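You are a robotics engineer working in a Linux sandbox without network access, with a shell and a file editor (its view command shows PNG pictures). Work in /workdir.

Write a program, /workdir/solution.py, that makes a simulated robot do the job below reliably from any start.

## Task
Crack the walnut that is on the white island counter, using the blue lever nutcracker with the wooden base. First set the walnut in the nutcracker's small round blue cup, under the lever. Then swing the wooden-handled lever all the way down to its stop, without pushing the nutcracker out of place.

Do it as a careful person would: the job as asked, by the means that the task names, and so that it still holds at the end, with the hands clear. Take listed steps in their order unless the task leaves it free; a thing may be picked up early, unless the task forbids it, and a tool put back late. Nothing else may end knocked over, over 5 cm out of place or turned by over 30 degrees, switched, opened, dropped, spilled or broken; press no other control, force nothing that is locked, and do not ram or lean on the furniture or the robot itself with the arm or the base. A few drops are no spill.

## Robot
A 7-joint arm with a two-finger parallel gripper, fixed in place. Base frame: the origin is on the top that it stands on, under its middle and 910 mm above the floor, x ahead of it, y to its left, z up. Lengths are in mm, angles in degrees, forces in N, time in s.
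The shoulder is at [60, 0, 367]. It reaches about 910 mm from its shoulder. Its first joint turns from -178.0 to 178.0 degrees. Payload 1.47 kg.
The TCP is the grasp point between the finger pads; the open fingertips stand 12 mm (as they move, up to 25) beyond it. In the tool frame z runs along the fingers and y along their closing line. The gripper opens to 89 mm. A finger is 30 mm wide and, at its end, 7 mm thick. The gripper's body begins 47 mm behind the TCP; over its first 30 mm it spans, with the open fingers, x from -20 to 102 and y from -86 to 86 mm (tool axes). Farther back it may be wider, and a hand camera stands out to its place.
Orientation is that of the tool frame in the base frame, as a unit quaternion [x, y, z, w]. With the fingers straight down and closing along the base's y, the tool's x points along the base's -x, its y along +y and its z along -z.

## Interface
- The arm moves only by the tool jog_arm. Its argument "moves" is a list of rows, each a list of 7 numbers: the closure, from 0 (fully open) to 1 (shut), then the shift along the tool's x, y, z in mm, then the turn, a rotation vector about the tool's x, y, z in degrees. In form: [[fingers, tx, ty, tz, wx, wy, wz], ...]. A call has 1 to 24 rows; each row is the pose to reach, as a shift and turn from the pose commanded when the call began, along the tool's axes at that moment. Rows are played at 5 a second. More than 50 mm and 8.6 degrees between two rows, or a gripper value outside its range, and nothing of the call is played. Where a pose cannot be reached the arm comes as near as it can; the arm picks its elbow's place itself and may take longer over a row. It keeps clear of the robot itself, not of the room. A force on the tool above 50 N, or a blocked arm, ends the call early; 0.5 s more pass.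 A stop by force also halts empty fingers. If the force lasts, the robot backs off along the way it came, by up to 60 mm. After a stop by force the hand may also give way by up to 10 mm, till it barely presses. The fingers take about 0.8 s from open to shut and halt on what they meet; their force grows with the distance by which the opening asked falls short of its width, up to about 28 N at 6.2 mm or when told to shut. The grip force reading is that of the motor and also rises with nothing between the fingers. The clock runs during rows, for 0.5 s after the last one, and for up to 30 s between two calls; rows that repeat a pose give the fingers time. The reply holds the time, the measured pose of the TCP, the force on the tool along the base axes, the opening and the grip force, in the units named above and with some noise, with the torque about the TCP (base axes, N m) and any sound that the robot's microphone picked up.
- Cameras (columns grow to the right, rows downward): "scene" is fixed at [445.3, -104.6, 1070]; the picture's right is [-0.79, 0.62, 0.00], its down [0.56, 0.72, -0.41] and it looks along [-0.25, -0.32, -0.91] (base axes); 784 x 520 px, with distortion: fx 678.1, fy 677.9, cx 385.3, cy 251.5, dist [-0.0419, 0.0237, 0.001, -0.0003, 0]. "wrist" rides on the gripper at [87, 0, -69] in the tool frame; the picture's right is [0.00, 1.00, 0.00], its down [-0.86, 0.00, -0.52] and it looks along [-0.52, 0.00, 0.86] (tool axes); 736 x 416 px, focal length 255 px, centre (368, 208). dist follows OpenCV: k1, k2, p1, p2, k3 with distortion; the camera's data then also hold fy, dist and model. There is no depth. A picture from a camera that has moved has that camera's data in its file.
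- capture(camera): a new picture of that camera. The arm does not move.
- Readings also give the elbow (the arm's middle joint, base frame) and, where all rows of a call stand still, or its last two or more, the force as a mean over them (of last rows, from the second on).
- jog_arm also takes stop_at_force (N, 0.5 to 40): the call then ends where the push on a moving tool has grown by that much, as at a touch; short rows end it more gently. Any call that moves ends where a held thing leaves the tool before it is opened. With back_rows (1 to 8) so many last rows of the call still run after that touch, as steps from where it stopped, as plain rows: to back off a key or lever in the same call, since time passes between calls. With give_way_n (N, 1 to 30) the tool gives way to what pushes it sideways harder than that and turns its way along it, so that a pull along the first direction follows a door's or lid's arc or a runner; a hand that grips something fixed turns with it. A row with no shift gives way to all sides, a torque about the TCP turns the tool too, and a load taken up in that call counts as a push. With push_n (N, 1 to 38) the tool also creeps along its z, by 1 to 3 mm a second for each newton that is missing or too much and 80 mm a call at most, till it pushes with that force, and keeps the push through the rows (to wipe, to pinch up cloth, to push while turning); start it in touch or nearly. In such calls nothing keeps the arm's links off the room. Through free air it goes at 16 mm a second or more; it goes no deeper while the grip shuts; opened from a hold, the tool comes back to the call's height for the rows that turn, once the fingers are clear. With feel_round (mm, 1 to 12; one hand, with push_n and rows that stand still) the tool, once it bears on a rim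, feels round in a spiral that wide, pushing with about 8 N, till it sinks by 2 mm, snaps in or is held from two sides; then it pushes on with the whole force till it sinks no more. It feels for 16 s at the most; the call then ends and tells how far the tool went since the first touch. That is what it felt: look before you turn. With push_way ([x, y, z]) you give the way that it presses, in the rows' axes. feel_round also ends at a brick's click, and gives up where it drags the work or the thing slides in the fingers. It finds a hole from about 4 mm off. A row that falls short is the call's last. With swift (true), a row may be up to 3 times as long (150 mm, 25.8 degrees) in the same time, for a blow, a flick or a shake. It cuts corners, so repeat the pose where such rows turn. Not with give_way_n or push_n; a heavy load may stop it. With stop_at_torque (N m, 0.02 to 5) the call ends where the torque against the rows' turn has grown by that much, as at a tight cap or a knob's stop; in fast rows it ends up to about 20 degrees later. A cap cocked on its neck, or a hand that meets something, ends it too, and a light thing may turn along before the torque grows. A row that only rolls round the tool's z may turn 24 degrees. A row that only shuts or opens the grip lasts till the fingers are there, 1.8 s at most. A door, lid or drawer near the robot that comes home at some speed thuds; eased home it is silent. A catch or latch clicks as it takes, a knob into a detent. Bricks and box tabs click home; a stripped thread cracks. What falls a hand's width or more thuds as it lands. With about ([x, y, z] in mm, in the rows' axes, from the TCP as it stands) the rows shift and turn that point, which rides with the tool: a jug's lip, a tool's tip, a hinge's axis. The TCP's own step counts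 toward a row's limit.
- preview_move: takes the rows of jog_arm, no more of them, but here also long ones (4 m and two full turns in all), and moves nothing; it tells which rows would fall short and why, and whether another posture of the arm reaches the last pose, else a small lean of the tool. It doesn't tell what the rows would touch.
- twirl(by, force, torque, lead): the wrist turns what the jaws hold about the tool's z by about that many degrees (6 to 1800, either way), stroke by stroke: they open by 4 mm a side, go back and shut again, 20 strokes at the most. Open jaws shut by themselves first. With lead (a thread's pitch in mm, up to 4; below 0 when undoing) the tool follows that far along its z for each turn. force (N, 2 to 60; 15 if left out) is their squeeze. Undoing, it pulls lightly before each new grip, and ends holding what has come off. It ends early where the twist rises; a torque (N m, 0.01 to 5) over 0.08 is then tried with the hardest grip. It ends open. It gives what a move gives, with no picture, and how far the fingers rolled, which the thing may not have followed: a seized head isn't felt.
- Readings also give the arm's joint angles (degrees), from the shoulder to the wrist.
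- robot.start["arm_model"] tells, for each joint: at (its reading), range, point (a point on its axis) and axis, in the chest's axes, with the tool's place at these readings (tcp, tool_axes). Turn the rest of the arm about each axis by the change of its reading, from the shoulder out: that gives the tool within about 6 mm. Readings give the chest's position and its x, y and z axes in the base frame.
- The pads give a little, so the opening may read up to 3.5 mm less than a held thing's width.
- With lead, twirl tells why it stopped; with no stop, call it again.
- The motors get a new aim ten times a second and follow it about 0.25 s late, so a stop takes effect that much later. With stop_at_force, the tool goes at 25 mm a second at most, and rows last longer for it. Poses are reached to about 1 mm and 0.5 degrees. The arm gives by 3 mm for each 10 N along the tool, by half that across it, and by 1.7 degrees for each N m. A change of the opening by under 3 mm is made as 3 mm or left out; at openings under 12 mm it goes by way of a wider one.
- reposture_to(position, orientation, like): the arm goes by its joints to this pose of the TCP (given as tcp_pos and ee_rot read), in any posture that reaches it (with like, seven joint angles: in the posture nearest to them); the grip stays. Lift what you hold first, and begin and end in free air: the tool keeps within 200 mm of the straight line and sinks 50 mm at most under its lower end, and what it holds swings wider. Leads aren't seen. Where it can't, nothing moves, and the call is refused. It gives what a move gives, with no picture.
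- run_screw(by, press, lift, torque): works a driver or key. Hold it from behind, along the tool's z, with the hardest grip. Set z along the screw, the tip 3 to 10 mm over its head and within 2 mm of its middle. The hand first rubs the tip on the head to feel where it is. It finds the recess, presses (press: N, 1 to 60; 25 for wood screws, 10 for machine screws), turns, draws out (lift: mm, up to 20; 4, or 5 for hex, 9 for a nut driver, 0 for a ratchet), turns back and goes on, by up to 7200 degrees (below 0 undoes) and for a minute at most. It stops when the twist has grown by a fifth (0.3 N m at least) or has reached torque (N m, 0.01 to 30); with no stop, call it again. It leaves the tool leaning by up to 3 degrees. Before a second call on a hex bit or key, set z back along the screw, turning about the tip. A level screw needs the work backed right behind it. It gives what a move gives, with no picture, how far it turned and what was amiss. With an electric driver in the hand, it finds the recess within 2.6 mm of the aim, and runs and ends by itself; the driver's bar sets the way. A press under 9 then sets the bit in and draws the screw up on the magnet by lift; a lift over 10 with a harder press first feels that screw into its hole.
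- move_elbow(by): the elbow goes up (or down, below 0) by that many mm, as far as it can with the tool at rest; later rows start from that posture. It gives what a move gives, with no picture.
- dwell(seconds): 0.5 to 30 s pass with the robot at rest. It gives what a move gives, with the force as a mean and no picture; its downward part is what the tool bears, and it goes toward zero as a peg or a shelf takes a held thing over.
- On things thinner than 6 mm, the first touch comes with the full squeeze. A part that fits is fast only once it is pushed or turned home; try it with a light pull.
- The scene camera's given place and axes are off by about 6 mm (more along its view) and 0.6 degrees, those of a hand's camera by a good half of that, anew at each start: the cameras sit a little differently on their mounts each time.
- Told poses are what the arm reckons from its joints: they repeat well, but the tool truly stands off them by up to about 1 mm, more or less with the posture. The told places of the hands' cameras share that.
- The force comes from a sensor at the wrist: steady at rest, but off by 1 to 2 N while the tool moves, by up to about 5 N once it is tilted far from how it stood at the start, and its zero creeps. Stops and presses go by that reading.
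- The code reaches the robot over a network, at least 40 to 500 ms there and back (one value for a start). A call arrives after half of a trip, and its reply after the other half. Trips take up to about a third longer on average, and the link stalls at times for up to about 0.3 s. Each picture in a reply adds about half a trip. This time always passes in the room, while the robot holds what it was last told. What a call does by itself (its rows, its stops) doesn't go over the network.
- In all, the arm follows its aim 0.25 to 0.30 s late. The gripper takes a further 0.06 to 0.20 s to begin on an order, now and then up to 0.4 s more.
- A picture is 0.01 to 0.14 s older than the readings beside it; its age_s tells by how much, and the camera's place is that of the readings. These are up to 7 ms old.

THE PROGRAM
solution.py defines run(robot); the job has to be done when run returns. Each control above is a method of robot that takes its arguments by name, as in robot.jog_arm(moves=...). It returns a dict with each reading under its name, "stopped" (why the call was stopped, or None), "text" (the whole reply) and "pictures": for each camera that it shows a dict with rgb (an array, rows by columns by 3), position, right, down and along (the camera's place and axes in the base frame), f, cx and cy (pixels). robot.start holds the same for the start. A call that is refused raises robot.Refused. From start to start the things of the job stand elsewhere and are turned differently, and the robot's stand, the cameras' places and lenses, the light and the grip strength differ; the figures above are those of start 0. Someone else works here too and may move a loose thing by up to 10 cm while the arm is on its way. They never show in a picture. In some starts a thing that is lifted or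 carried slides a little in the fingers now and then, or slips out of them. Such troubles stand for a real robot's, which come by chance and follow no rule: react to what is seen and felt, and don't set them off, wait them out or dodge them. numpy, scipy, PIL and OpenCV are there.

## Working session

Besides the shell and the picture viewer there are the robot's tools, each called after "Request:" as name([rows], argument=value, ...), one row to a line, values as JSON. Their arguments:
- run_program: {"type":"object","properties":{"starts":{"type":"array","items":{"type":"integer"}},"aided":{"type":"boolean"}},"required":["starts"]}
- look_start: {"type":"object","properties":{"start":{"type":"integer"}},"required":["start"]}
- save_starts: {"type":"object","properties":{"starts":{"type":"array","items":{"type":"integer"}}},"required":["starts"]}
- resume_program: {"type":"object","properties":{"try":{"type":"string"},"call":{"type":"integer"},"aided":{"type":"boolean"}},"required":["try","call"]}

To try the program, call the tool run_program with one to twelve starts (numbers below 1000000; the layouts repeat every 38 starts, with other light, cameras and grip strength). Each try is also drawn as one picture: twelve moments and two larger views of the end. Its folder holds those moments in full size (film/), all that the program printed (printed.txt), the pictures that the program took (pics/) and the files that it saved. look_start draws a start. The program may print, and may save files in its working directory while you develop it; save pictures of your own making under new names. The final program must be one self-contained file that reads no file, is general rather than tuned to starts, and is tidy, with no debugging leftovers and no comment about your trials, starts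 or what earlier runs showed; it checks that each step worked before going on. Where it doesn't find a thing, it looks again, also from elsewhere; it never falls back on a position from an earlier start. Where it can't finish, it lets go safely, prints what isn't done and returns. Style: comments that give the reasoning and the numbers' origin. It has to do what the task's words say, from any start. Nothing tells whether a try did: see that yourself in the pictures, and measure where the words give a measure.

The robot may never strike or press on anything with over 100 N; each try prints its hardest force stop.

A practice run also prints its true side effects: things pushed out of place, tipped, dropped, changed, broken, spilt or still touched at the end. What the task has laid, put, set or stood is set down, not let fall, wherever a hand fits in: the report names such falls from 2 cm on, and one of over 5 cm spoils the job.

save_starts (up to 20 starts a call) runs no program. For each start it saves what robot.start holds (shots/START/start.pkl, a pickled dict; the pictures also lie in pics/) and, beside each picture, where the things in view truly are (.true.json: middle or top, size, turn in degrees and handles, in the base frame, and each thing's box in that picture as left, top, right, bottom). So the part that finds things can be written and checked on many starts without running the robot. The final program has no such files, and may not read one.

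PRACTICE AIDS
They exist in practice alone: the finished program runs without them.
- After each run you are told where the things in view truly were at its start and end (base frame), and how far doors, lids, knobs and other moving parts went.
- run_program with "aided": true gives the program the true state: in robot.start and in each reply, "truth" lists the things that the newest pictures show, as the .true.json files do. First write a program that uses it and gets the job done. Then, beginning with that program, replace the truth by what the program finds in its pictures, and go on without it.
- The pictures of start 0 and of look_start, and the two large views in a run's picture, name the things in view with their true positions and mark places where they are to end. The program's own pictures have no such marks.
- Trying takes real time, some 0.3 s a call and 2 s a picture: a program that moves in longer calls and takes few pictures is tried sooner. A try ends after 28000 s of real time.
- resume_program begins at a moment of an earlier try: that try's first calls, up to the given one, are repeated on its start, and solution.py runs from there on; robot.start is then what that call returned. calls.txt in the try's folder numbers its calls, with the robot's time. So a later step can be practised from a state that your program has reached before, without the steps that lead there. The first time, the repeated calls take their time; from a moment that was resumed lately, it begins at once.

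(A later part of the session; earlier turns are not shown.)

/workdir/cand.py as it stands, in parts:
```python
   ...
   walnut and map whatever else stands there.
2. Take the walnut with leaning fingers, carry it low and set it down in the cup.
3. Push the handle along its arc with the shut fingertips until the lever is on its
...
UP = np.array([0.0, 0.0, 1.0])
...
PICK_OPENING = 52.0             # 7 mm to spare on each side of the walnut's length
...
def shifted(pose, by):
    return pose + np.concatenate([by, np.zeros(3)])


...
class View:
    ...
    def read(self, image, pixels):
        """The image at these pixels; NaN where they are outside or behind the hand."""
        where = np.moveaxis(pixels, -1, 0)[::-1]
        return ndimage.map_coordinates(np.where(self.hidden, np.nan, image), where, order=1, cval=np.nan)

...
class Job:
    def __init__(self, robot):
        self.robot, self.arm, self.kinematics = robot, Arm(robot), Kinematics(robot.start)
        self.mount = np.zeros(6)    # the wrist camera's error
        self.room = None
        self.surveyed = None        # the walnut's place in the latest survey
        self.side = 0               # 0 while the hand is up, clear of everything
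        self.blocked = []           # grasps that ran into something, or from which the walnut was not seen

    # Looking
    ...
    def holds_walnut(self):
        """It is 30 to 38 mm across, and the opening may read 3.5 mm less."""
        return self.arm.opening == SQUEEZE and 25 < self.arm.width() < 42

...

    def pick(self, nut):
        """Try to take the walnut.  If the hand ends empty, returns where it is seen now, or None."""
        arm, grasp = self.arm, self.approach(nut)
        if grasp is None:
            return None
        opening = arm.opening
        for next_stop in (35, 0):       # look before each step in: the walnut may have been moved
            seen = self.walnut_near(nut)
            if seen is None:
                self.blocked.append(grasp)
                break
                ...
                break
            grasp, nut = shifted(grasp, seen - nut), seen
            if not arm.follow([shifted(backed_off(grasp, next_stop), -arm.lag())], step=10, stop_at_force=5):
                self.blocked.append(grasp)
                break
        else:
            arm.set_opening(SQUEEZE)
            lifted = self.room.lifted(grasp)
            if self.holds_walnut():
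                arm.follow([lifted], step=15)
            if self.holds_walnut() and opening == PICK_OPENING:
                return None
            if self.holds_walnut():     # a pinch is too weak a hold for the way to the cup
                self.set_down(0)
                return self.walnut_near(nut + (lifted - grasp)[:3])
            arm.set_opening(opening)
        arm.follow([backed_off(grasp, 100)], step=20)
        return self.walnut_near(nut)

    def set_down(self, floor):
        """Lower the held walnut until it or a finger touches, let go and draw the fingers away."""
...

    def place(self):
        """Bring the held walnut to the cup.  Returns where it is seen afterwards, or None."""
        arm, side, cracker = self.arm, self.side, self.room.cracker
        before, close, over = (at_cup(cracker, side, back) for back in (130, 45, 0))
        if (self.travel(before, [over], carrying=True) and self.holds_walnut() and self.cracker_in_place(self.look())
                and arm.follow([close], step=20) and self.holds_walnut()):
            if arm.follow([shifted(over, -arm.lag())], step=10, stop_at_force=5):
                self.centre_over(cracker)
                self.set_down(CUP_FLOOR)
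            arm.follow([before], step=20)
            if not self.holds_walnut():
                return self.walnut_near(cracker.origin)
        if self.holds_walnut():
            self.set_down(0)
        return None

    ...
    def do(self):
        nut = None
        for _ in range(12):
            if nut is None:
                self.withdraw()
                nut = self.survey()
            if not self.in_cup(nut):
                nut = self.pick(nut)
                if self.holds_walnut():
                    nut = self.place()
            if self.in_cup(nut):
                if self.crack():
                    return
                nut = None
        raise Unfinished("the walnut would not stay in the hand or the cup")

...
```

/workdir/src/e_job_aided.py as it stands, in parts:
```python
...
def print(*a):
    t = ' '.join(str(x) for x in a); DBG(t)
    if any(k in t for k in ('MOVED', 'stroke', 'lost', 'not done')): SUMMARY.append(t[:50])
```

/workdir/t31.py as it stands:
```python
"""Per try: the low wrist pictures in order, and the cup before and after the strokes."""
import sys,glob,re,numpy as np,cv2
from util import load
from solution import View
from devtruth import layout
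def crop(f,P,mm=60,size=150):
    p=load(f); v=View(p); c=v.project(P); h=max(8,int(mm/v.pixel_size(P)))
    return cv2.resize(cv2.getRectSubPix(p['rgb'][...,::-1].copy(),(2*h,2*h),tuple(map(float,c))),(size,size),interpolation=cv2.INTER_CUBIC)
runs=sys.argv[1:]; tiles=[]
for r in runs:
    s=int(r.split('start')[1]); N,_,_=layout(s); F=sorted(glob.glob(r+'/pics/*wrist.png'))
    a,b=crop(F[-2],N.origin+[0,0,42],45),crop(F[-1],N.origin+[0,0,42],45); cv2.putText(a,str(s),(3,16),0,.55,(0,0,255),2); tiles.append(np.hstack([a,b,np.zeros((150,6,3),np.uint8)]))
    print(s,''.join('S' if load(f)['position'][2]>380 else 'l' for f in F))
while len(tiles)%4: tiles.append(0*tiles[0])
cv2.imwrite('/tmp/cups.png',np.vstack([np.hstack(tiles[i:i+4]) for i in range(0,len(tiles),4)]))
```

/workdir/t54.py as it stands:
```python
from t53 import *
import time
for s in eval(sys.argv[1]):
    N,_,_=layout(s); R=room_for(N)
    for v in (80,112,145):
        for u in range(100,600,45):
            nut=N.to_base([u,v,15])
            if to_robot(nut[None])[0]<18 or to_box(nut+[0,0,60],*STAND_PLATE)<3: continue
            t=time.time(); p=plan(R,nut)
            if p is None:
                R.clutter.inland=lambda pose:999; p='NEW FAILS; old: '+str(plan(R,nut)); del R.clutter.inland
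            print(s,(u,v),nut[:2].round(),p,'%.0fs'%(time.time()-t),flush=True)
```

```bash
cd /workdir && export OMP_NUM_THREADS=1 && python3 - <<'E'
s=open('cand.py').read()
def rep(a,b,n=1):
    global s
    assert s.count(a)==n,(a,s.count(a))
    s=s.replace(a,b)
rep('''        self.blocked = []           # grasps that ran into something, or from which the walnut was not seen
''','''        self.blocked = []           # grasps that ran into something, hid the walnut or did not get it to the cup
''')
rep('''    def pick(self, nut):
        """Try to take the walnut.  If the hand ends empty, returns where it is seen now, or None."""
''','''    def fetch(self, nut):
        """Try to take the walnut and bring it to the cup.  Returns where it is seen afterwards, or None."""
''')
rep('''            if self.holds_walnut() and opening == PICK_OPENING:
                return None
''','''            if self.holds_walnut() and opening == PICK_OPENING:
                return self.place(grasp)
''')
rep('''    def place(self):
        """Bring the held walnut to the cup.  Returns where it is seen afterwards, or None."""
''','''    def place(self, grasp):
        """Set the walnut, taken by this grasp, in the cup.  Returns where it is seen afterwards, or None."""
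''')
rep('''        if self.holds_walnut():
            self.set_down(0)
        return None
''','''        if self.holds_walnut():
            self.blocked.append(grasp)
            self.set_down(0)
        return None
''')
rep('''                nut = self.pick(nut)
                if self.holds_walnut():
                    nut = self.place()
''','''                nut = self.fetch(nut)
''')
rep("2. Take the walnut with leaning fingers, carry it low and set it down in the cup.","2. Take the walnut with leaning fingers, carry it low over the counter and set it\n   down in the cup.")
open('cand.py','w').write(s)
E
cp cand.py solution.py; awk 'length>120' solution.py; python3 -c "import solution"; diff final_v3.py solution.py; python3 -c "
print([s for s in range(380,500) if s%38 in (8,15,27,28,34,36,37,6,24,32,3,7)][:24])"
```

```text
5c5,6
< 2. Take the walnut with leaning fingers, carry it low and set it down in the cup.
---
> 2. Take the walnut with leaning fingers, carry it low over the counter and set it
>    down in the cup.
739a741
>         self.to_edge = CELL * ndimage.distance_transform_edt(top)
782a785,789
>     def inland(self, pose):
>         """How far inside the counter's edge a walnut is that is held at this pose; 0 beyond it."""
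>         cell = (pose[:3] + axes_of(pose) @ GRIP - self.corner) / CELL
>         return ndimage.map_coordinates(self.to_edge, cell[:2, None], order=1)[0]
> 
794a802
> INLAND = 45.0       # from the counter's edge: room for a walnut that slips to roll over once
806c814
<         gaps = [to_robot(balls), self.cracker.distance(balls), self.clutter(balls), balls[:, 2]]
---
>         gaps = [to_robot(balls), self.cracker.distance(balls), self.clutter.distance(balls), balls[:, 2]]
815c823
<         gaps = [to_robot(points), self.cracker.distance(points), self.clutter(points) / 2, 5 * points[:, 2]]
---
>         gaps = [to_robot(points), self.cracker.distance(points), self.clutter.distance(points) / 2, 5 * points[:, 2]]
819,821c827,831
< 
< def lifted(grasp):
<     return shifted(backed_off(grasp, 45), 5 * UP)
---
>     def lifted(self, grasp):
>         """The grasp raised and drawn back into the open, or only raised where that would lead to the edge."""
>         drawn = shifted(backed_off(grasp, 45), 5 * UP)
>         safe = self.clutter.inland(drawn) > min(INLAND, self.clutter.inland(grasp))
>         return drawn if safe else shifted(grasp, 25 * UP)
842c852
<             way_in_and_out = [backed_off(pose, d) for d in (20, 35, 50, 70, 100)] + [lifted(pose)]
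---
>             way_in_and_out = [backed_off(pose, d) for d in (20, 35, 50, 70, 100)] + [room.lifted(pose)]
857c867
< def routes(room, start, goal, side, hand, keep_low):
---
> def routes(room, start, goal, side, hand, carrying):
859c869,870
<     between.  With keep_low, height counts as length: a walnut that slips must not fall far."""
---
>     between.  When carrying, height counts as length and the way stays over the counter:
>     a walnut that slips must not fall far."""
861c872
<     low = ((65, 50), (65, 80), (65, 110), (90, 80), (130, 80)) if keep_low else ((65, 80), (130, 80))
---
>     low = ((65, 50), (65, 80), (65, 110), (90, 80), (130, 80)) if carrying else ((65, 80), (130, 80))
883c894
<         return np.linalg.norm(step[:3]) + np.linalg.norm(step[3:]) + (5 * stops[j][2] if keep_low else 0)
---
>         return np.linalg.norm(step[:3]) + np.linalg.norm(step[3:]) + (5 * stops[j][2] if carrying else 0)
885c896
<     hubs = range(2, len(stops))
---
>     hubs = [i for i in range(2, len(stops)) if not carrying or room.clutter.inland(stops[i]) > INLAND]
933c944
<         self.blocked = []           # grasps that ran into something, or from which the walnut was not seen
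---
>         self.blocked = []           # grasps that ran into something, hid the walnut or did not get it to the cup
970c981
<                 self.room = Room(cracker, Clutter(views, cracker, nut).distance)
---
>                 self.room = Room(cracker, Clutter(views, cracker, nut))
1035c1046
<             then = [grasp, lifted(grasp)]
---
>             then = [grasp, self.room.lifted(grasp)]
1038c1049
<                 onward = self.ways(lifted(grasp), joints, at_cup(cracker, side, 130), side, 2 * NUT_RADIUS,
---
>                 onward = self.ways(then[-1], joints, at_cup(cracker, side, 130), side, 2 * NUT_RADIUS,
1063,1064c1074,1075
<     def pick(self, nut):
<         """Try to take the walnut.  If the hand ends empty, returns where it is seen now, or None."""
---
>     def fetch(self, nut):
>         """Try to take the walnut and bring it to the cup.  Returns where it is seen afterwards, or None."""
1081a1093
>             lifted = self.room.lifted(grasp)
1083c1095
<                 arm.follow([lifted(grasp)], step=15)
---
>                 arm.follow([lifted], step=15)
1085c1097
<                 return None
---
>                 return self.place(grasp)
1088c1100
<                 return self.walnut_near(nut + (lifted(grasp) - grasp)[:3])
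---
>                 return self.walnut_near(nut + (lifted - grasp)[:3])
1102,1103c1114,1115
<     def place(self):
<         """Bring the held walnut to the cup.  Returns where it is seen afterwards, or None."""
---
>     def place(self, grasp):
>         """Set the walnut, taken by this grasp, in the cup.  Returns where it is seen afterwards, or None."""
1114a1127
>             self.blocked.append(grasp)
1193,1195c1206
<                 nut = self.pick(nut)
<                 if self.holds_walnut():
<                     nut = self.place()
---
>                 nut = self.fetch(nut)
[383, 386, 387, 388, 395, 404, 407, 408, 412, 414, 416, 417, 421, 424, 425, 426, 433, 442, 445, 446, 450, 452, 454, 455]
```

Request:
run_program(starts=[383,386,387,388,395,404,407,408,412,414,416,417])

```text
start 383: the program ran to its end; ended at 177 s after 76 calls; force stops 0; side effects: none; picture: runs/052_start383/film.png
truly, at the start (base frame, mm): walnut middle [93.0, -196.0, 15.0], turned -85.0 degrees; nutcracker anvil top [446.0, -403.0, 32.0], turned -135.0 degrees; nutcracker lever middle [406.0, -364.0, 204.0], turned to -0.0 degrees (shut 0.0, open 55.0); citrus press lever middle [193.0, 293.0, 339.0], turned to -0.0 degrees (shut 0.0, open 55.0)
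truly, at the end (base frame, mm): nutcracker anvil top [446.0, -403.0, 32.0], turned -135.0 degrees; nutcracker lever middle [406.0, -364.0, 204.0], turned to -0.0 degrees (shut 0.0, open 55.0); nutcracker middle [398.0, -355.0, 51.0], turned -135.0 degrees; batter jug middle [518.0, -188.0, 63.0], turned -105.0 degrees
truly, parts that move: nutcracker lever turns from 0 (shut) to 55 (open) degrees: -0 at the start, -0 to 55 on the way, -0 at the end; citrus press lever turns from 0 (shut) to 55 (open) degrees: -0 at the start, -0 to -0 on the way, -0 at the end; waffle iron lid turns from 0 (shut) to 102 (open) degrees: -0 at the start, -0 to -0 on the way, -0 at the end; cookie mold drawer slides from 0 (shut) to 316 (open) mm: 0 at the start, 0 to 0 on the way, 0 at the end; napkin drawer slides from 0 (shut) to 316 (open) mm: 0 at the start, 0 to 0 on the way, 0 at the end; ramekin drawer slides from 0 (shut) to 316 (open) mm: 0 at the start, 0 to 0 on the way, 0 at the end; waffle iron switch turns from 0 (shut) to 44 (open) degrees: -0 at the start, -0 to -0 on the way, -0 at the end
The walnut is cracked: the lever has been down to its stop.

start 386: the program ran to its end; ended at 187 s after 84 calls; force stops 0; side effects: none; picture: runs/052_start386/film.png
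truly, at the start (base frame, mm): walnut middle [155.0, -276.0, 15.0], turned 43.0 degrees; nutcracker anvil top [481.0, -438.0, 32.0], turned -135.0 degrees; nutcracker lever middle [442.0, -399.0, 204.0], turned to -0.0 degrees (shut 0.0, open 55.0)
truly, at the end (base frame, mm): nutcracker anvil top [481.0, -438.0, 32.0], turned -135.0 degrees; nutcracker lever middle [442.0, -399.0, 204.0], turned to -0.0 degrees (shut 0.0, open 55.0); nutcracker middle [433.0, -391.0, 51.0], turned -135.0 degrees; batter jug middle [554.0, -224.0, 63.0], turned -105.0 degrees
truly, parts that move: nutcracker lever turns from 0 (shut) to 55 (open) degrees: -0 at the start, -0 to 55 on the way, -0 at the end; citrus press lever turns from 0 (shut) to 55 (open) degrees: -0 at the start, -0 to -0 on the way, -0 at the end; cookie mold drawer slides from 0 (shut) to 316 (open) mm: 0 at the start, 0 to 0 on the way, 0 at the end; napkin drawer slides from 0 (shut) to 316 (open) mm: 0 at the start, 0 to 0 on the way, 0 at the end; waffle iron switch turns from 0 (shut) to 44 (open) degrees: -0 at the start, -0 to -0 on the way, -0 at the end; waffle iron lid turns from 0 (shut) to 102 (open) degrees: -0 at the start, -0 to -0 on the way, -0 at the end
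The walnut is cracked: the lever has been down to its stop.

start 387: the program ran to its end; ended at 187 s after 84 calls; force stops 0; side effects: none; picture: runs/052_start387/film.png
truly, at the start (base frame, mm): walnut middle [163.0, -277.0, 15.0], turned -18.0 degrees; nutcracker anvil top [446.0, -403.0, 32.0], turned -135.0 degrees; nutcracker lever middle [406.0, -364.0, 204.0], turned to -0.0 degrees (shut 0.0, open 55.0)
truly, at the end (base frame, mm): nutcracker anvil top [446.0, -403.0, 32.0], turned -135.0 degrees; nutcracker lever middle [406.0, -364.0, 204.0], turned to -0.0 degrees (shut 0.0, open 55.0); nutcracker middle [398.0, -355.0, 51.0], turned -135.0 degrees; batter jug middle [518.0, -188.0, 63.0], turned -105.0 degrees
truly, parts that move: nutcracker lever turns from 0 (shut) to 55 (open) degrees: -0 at the start, -0 to 55 on the way, -0 at the end; waffle iron lid turns from 0 (shut) to 102 (open) degrees: -0 at the start, -0 to -0 on the way, -0 at the end; citrus press lever turns from 0 (shut) to 55 (open) degrees: -0 at the start, -0 to -0 on the way, -0 at the end; cookie mold drawer slides from 0 (shut) to 316 (open) mm: 0 at the start, 0 to 0 on the way, 0 at the end; napkin drawer slides from 0 (shut) to 316 (open) mm: 0 at the start, 0 to 0 on the way, 0 at the end; waffle iron switch turns from 0 (shut) to 44 (open) degrees: -0 at the start, -0 to -0 on the way, -0 at the end
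The walnut is cracked: the lever has been down to its stop.

start 388: the program ran to its end; ended at 161 s after 84 calls; force stops 0; side effects: none; picture: runs/052_start388/film.png
truly, at the start (base frame, mm): walnut middle [143.0, -298.0, 15.0], turned -54.0 degrees; nutcracker anvil top [446.0, -403.0, 32.0], turned -135.0 degrees; nutcracker lever middle [406.0, -364.0, 204.0], turned to -0.0 degrees (shut 0.0, open 55.0)
truly, at the end (base frame, mm): nutcracker anvil top [446.0, -403.0, 32.0], turned -135.0 degrees; nutcracker lever middle [406.0, -364.0, 204.0], turned to -0.0 degrees (shut 0.0, open 55.0); nutcracker middle [398.0, -355.0, 51.0], turned -135.0 degrees; batter jug middle [518.0, -188.0, 63.0], turned -105.0 degrees
truly, parts that move: nutcracker lever turns from 0 (shut) to 55 (open) degrees: -0 at the start, -0 to 55 on the way, -0 at the end; waffle iron lid turns from 0 (shut) to 102 (open) degrees: -0 at the start, -0 to -0 on the way, -0 at the end; citrus press lever turns from 0 (shut) to 55 (open) degrees: -0 at the start, -0 to -0 on the way, -0 at the end; cookie mold drawer slides from 0 (shut) to 316 (open) mm: 0 at the start, 0 to 0 on the way, 0 at the end; napkin drawer slides from 0 (shut) to 316 (open) mm: 0 at the start, 0 to 0 on the way, 0 at the end; waffle iron switch turns from 0 (shut) to 44 (open) degrees: -0 at the start, -0 to -0 on the way, -0 at the end
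The walnut is cracked: the lever has been down to its stop.

start 395: the program ran to its end; ended at 158 s after 75 calls; force stops 0; side effects: none; picture: runs/052_start395/film.png
truly, at the start (base frame, mm): walnut middle [236.0, -377.0, 15.0], turned 66.0 degrees; nutcracker anvil top [446.0, -403.0, 32.0], turned -135.0 degrees; nutcracker lever middle [406.0, -364.0, 204.0], turned to -0.0 degrees (shut 0.0, open 55.0)
truly, at the end (base frame, mm): nutcracker anvil top [446.0, -403.0, 32.0], turned -135.0 degrees; nutcracker lever middle [406.0, -364.0, 204.0], turned to -0.0 degrees (shut 0.0, open 55.0); nutcracker middle [398.0, -355.0, 51.0], turned -135.0 degrees; batter jug middle [518.0, -188.0, 63.0], turned -105.0 degrees
truly, parts that move: nutcracker lever turns from 0 (shut) to 55 (open) degrees: -0 at the start, -0 to 55 on the way, -0 at the end; waffle iron lid turns from 0 (shut) to 102 (open) degrees: -0 at the start, -0 to -0 on the way, -0 at the end; citrus press lever turns from 0 (shut) to 55 (open) degrees: -0 at the start, -0 to -0 on the way, -0 at the end; napkin drawer slides from 0 (shut) to 316 (open) mm: 0 at the start, 0 to 0 on the way, 0 at the end; waffle iron switch turns from 0 (shut) to 44 (open) degrees: -0 at the start, -0 to -0 on the way, -0 at the end
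The walnut is cracked: the lever has been down to its stop.

start 404: the program ran to its end; ended at 175 s after 84 calls; force stops 0; side effects: none; picture: runs/052_start404/film.png
truly, at the start (base frame, mm): walnut middle [86.0, -190.0, 15.0], turned -15.0 degrees; nutcracker anvil top [446.0, -403.0, 32.0], turned -135.0 degrees; nutcracker lever middle [406.0, -364.0, 204.0], turned to -0.0 degrees (shut 0.0, open 55.0)
truly, at the end (base frame, mm): nutcracker anvil top [446.0, -403.0, 32.0], turned -135.0 degrees; nutcracker lever middle [406.0, -364.0, 204.0], turned to -0.0 degrees (shut 0.0, open 55.0); nutcracker middle [398.0, -355.0, 51.0], turned -135.0 degrees; batter jug middle [518.0, -188.0, 63.0], turned -105.0 degrees
truly, parts that move: nutcracker lever turns from 0 (shut) to 55 (open) degrees: -0 at the start, -0 to 55 on the way, -0 at the end; waffle iron lid turns from 0 (shut) to 102 (open) degrees: -0 at the start, -0 to -0 on the way, -0 at the end; citrus press lever turns from 0 (shut) to 55 (open) degrees: -0 at the start, -0 to -0 on the way, -0 at the end; cookie mold drawer slides from 0 (shut) to 316 (open) mm: 0 at the start, 0 to 0 on the way, 0 at the end; napkin drawer slides from 0 (shut) to 316 (open) mm: 0 at the start, 0 to 0 on the way, 0 at the end; ramekin drawer slides from 0 (shut) to 316 (open) mm: 0 at the start, 0 to 0 on the way, 0 at the end; waffle iron switch turns from 0 (shut) to 44 (open) degrees: -0 at the start, -0 to -0 on the way, -0 at the end
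The walnut is cracked: the lever has been down to its stop.

start 407: the program ran to its end; ended at 161 s after 75 calls; force stops 0; side effects: none; picture: runs/052_start407/film.png
truly, at the start (base frame, mm): walnut middle [203.0, -367.0, 15.0], turned -33.0 degrees; nutcracker anvil top [481.0, -438.0, 32.0], turned -135.0 degrees; nutcracker lever middle [442.0, -399.0, 204.0], turned to -0.0 degrees (shut 0.0, open 55.0)
truly, at the end (base frame, mm): nutcracker anvil top [481.0, -438.0, 32.0], turned -135.0 degrees; nutcracker lever middle [442.0, -399.0, 204.0], turned to -0.0 degrees (shut 0.0, open 55.0); nutcracker middle [433.0, -391.0, 51.0], turned -135.0 degrees; batter jug middle [554.0, -224.0, 63.0], turned -105.0 degrees
truly, parts that move: nutcracker lever turns from 0 (shut) to 55 (open) degrees: -0 at the start, -0 to 55 on the way, -0 at the end; citrus press lever turns from 0 (shut) to 55 (open) degrees: -0 at the start, -0 to -0 on the way, -0 at the end; napkin drawer slides from 0 (shut) to 316 (open) mm: 0 at the start, 0 to 0 on the way, 0 at the end; cookie mold drawer slides from 0 (shut) to 316 (open) mm: 0 at the start, 0 to 0 on the way, 0 at the end; waffle iron switch turns from 0 (shut) to 44 (open) degrees: -0 at the start, -0 to -0 on the way, -0 at the end; waffle iron lid turns from 0 (shut) to 102 (open) degrees: -0 at the start, -0 to -0 on the way, -0 at the end
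The walnut is cracked: the lever has been down to its stop.

start 408: the program ran to its end; ended at 157 s after 76 calls; force stops 0; side effects: none; picture: runs/052_start408/film.png
truly, at the start (base frame, mm): walnut middle [104.0, -242.0, 15.0], turned -88.0 degrees; nutcracker anvil top [446.0, -403.0, 32.0], turned -135.0 degrees; nutcracker lever middle [406.0, -364.0, 204.0], turned to -0.0 degrees (shut 0.0, open 55.0); batter jug middle [518.0, -188.0, 63.0], turned -105.0 degrees; canister lid middle [636.0, 212.0, 202.0], turned -45.0 degrees; orange half middle [343.0, 81.0, 18.0], turned -45.0 degrees; small tumbler middle [233.0, 50.0, 45.0], turned -45.0 degrees
truly, at the end (base frame, mm): nutcracker anvil top [446.0, -403.0, 32.0], turned -135.0 degrees; nutcracker lever middle [406.0, -364.0, 204.0], turned to -0.0 degrees (shut 0.0, open 55.0); nutcracker middle [398.0, -355.0, 51.0], turned -135.0 degrees; batter jug middle [518.0, -188.0, 63.0], turned -105.0 degrees
truly, parts that move: nutcracker lever turns from 0 (shut) to 55 (open) degrees: -0 at the start, -0 to 55 on the way, -0 at the end; waffle iron lid turns from 0 (shut) to 102 (open) degrees: -0 at the start, -0 to -0 on the way, -0 at the end; citrus press lever turns from 0 (shut) to 55 (open) degrees: -0 at the start, -0 to -0 on the way, -0 at the end; cookie mold drawer slides from 0 (shut) to 316 (open) mm: 0 at the start, 0 to 0 on the way, 0 at the end; napkin drawer slides from 0 (shut) to 316 (open) mm: 0 at the start, 0 to 0 on the way, 0 at the end; ramekin drawer slides from 0 (shut) to 316 (open) mm: 0 at the start, 0 to 0 on the way, 0 at the end; waffle iron switch turns from 0 (shut) to 44 (open) degrees: -0 at the start, -0 to -0 on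 the way, -0 at the end
The walnut is cracked: the lever has been down to its stop.

start 412: the program ran to its end; ended at 195 s after 85 calls; force stops 0; side effects: none; picture: runs/052_start412/film.png
truly, at the start (base frame, mm): walnut middle [93.0, -170.0, 15.0], turned -145.0 degrees; nutcracker anvil top [481.0, -438.0, 32.0], turned -135.0 degrees; nutcracker lever middle [442.0, -399.0, 204.0], turned to -0.0 degrees (shut 0.0, open 55.0); citrus press lever middle [229.0, 257.0, 339.0], turned to -0.0 degrees (shut 0.0, open 55.0)
truly, at the end (base frame, mm): nutcracker anvil top [481.0, -438.0, 32.0], turned -135.0 degrees; nutcracker lever middle [442.0, -399.0, 204.0], turned to -0.0 degrees (shut 0.0, open 55.0); nutcracker middle [433.0, -391.0, 51.0], turned -135.0 degrees; batter jug middle [554.0, -224.0, 63.0], turned -105.0 degrees
truly, parts that move: nutcracker lever turns from 0 (shut) to 55 (open) degrees: -0 at the start, -0 to 55 on the way, -0 at the end; citrus press lever turns from 0 (shut) to 55 (open) degrees: -0 at the start, -0 to -0 on the way, -0 at the end; cookie mold drawer slides from 0 (shut) to 316 (open) mm: 0 at the start, 0 to 0 on the way, 0 at the end; napkin drawer slides from 0 (shut) to 316 (open) mm: 0 at the start, 0 to 0 on the way, 0 at the end; ramekin drawer slides from 0 (shut) to 316 (open) mm: 0 at the start, 0 to 0 on the way, 0 at the end; waffle iron switch turns from 0 (shut) to 44 (open) degrees: -0 at the start, -0 to -0 on the way, -0 at the end; waffle iron lid turns from 0 (shut) to 102 (open) degrees: -0 at the start, -0 to -0 on the way, -0 at the end
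The walnut is cracked: the lever has been down to its stop.

start 414: the program ran to its end; ended at 178 s after 76 calls; force stops 0; side effects: none; picture: runs/052_start414/film.png
truly, at the start (base frame, mm): walnut middle [61.0, -191.0, 15.0], turned 111.0 degrees; nutcracker anvil top [445.0, -403.0, 32.0], turned -135.0 degrees; nutcracker lever middle [406.0, -364.0, 204.0], turned to -0.0 degrees (shut 0.0, open 55.0)
truly, at the end (base frame, mm): nutcracker anvil top [446.0, -403.0, 32.0], turned -135.0 degrees; nutcracker lever middle [406.0, -364.0, 204.0], turned to -0.0 degrees (shut 0.0, open 55.0); nutcracker middle [398.0, -355.0, 51.0], turned -135.0 degrees; batter jug middle [518.0, -188.0, 63.0], turned -105.0 degrees
truly, parts that move: nutcracker lever turns from 0 (shut) to 55 (open) degrees: -0 at the start, -0 to 55 on the way, -0 at the end; waffle iron lid turns from 0 (shut) to 102 (open) degrees: -0 at the start, -0 to -0 on the way, -0 at the end; citrus press lever turns from 0 (shut) to 55 (open) degrees: -0 at the start, -0 to -0 on the way, -0 at the end; cookie mold drawer slides from 0 (shut) to 316 (open) mm: 0 at the start, 0 to 0 on the way, 0 at the end; napkin drawer slides from 0 (shut) to 316 (open) mm: 0 at the start, 0 to 0 on the way, 0 at the end; ramekin drawer slides from 0 (shut) to 316 (open) mm: 0 at the start, 0 to 0 on the way, 0 at the end; waffle iron switch turns from 0 (shut) to 44 (open) degrees: -0 at the start, -0 to -0 on the way, -0 at the end
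The walnut is cracked: the lever has been down to its stop.

start 416: the program ran to its end; ended at 157 s after 75 calls; force stops 0; side effects: none; picture: runs/052_start416/film.png
truly, at the start (base frame, mm): walnut middle [229.0, -378.0, 15.0], turned 153.0 degrees; nutcracker anvil top [445.0, -403.0, 32.0], turned -135.0 degrees; nutcracker lever middle [406.0, -364.0, 204.0], turned to -0.0 degrees (shut 0.0, open 55.0)
truly, at the end (base frame, mm): nutcracker anvil top [446.0, -403.0, 32.0], turned -135.0 degrees; nutcracker lever middle [406.0, -364.0, 204.0], turned to -0.0 degrees (shut 0.0, open 55.0); nutcracker middle [398.0, -355.0, 51.0], turned -135.0 degrees; batter jug middle [518.0, -188.0, 63.0], turned -105.0 degrees
truly, parts that move: nutcracker lever turns from 0 (shut) to 55 (open) degrees: -0 at the start, -0 to 55 on the way, -0 at the end; waffle iron lid turns from 0 (shut) to 102 (open) degrees: -0 at the start, -0 to -0 on the way, -0 at the end; citrus press lever turns from 0 (shut) to 55 (open) degrees: -0 at the start, -0 to -0 on the way, -0 at the end; napkin drawer slides from 0 (shut) to 316 (open) mm: 0 at the start, 0 to 0 on the way, 0 at the end; waffle iron switch turns from 0 (shut) to 44 (open) degrees: -0 at the start, -0 to -0 on the way, -0 at the end
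The walnut is cracked: the lever has been down to its stop.

start 417: the program ran to its end; ended at 148 s after 76 calls; force stops 0; side effects: none; picture: runs/052_start417/film.png
truly, at the start (base frame, mm): walnut middle [180.0, -323.0, 15.0], turned 133.0 degrees; nutcracker anvil top [445.0, -403.0, 32.0], turned -135.0 degrees; nutcracker lever middle [406.0, -364.0, 204.0], turned to -0.0 degrees (shut 0.0, open 55.0)
truly, at the end (base frame, mm): nutcracker anvil top [446.0, -403.0, 32.0], turned -135.0 degrees; nutcracker lever middle [406.0, -364.0, 204.0], turned to -0.0 degrees (shut 0.0, open 55.0); nutcracker middle [398.0, -355.0, 51.0], turned -135.0 degrees; batter jug middle [518.0, -188.0, 63.0], turned -105.0 degrees
truly, parts that move: nutcracker lever turns from 0 (shut) to 55 (open) degrees: -0 at the start, -0 to 55 on the way, -0 at the end; waffle iron lid turns from 0 (shut) to 102 (open) degrees: -0 at the start, -0 to -0 on the way, -0 at the end; citrus press lever turns from 0 (shut) to 55 (open) degrees: -0 at the start, -0 to -0 on the way, -0 at the end; napkin drawer slides from 0 (shut) to 316 (open) mm: 0 at the start, 0 to 0 on the way, 0 at the end; cookie mold drawer slides from 0 (shut) to 316 (open) mm: 0 at the start, 0 to 0 on the way, 0 at the end; waffle iron switch turns from 0 (shut) to 44 (open) degrees: -0 at the start, -0 to -0 on the way, -0 at the end
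The walnut is cracked: the lever has been down to its stop.
```

```bash
cd /workdir && export OMP_NUM_THREADS=1 && python3 t31.py runs/052_* && python3 - <<'E'
s=open('cand.py').read()
def rep(a,b,n=1):
    global s
    assert s.count(a)==n,(a,s.count(a))
    s=s.replace(a,b)
rep('''        """The grasp raised and drawn back into the open, or only raised where that would lead to the edge."""
''','''        """The grasp raised by some 30 mm, enough to pass over the board, and drawn back into the open
        unless that leads towards the counter's edge."""
''')
rep("shifted(grasp, 25 * UP)","shifted(grasp, 30 * UP)")
open('cand.py','w').write(s)
E
cp cand.py solution.py; (timeout 560 python3 t54.py "[0,4]" > /tmp/e0.txt 2>&1 & timeout 560 python3 t54.py "[6,21]" > /tmp/e1.txt 2>&1; wait); cat /tmp/e0.txt /tmp/e1.txt | wc -l; cat /tmp/e0.txt /tmp/e1.txt | grep -v "op 52 .* top 6[0-9] n" | cut -c1-140
```

```text
383 SSSSSSSSSSSlllllll
386 SSSSSSSSSSSllllllllll
387 SSSSSSSSSSSllllllllll
388 SSSSSSSSSSSllllllllll
395 SSSSSSSSSSSlllllll
404 SSSSSSSSSSSllllllllll
407 SSSSSSSSSSSlllllSS
408 SSSSSSSSSSSlllllll
412 SSSSSSSSSSSllllllllSS
414 SSSSSSSSSSSlllllll
416 SSSSSSSSSSSlllllll
417 SSSSSSSSSSSlllllll
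116
0 (370, 145) [  82. -244.] op 52 turned 80 lean 55 least 15 share<15: 0.00 top 75 n 61 12s
0 (505, 145) [ -14. -148.] op 52 turned -155 lean 55 least 15 share<15: 0.07 top 75 n 90 5s
6 (415, 112) [ 108. -224.] op 52 turned 80 lean 55 least 49 share<15: 0.00 top 75 n 67 10s
```

View /tmp/cups.png

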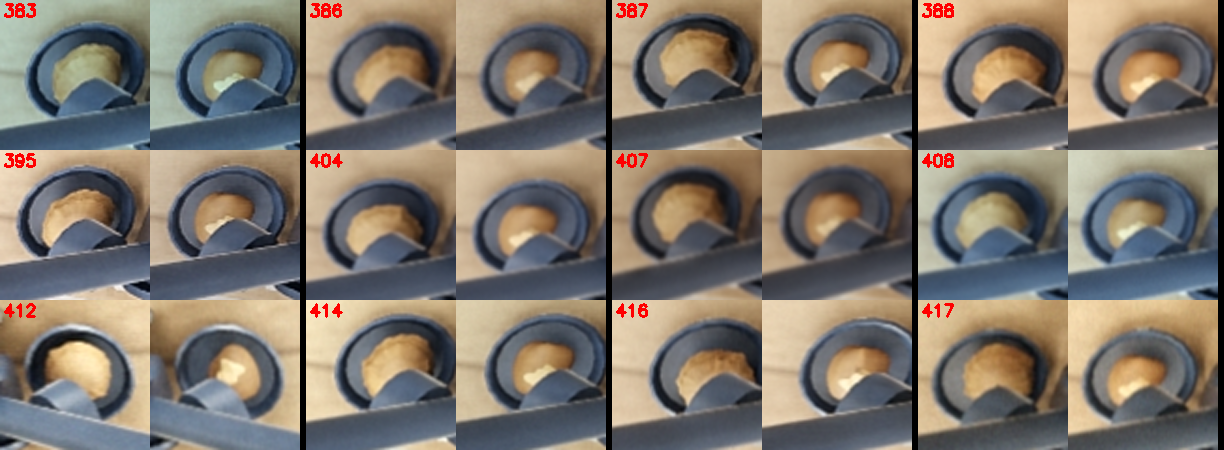

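```bash
cd /workdir && cmp cand.py solution.py && cp cand.py final.py && awk 'length>120' solution.py | wc -l && md5sum solution.py
```

```text
0
79deed4a1d414b805f048a5c72103649  solution.py
```

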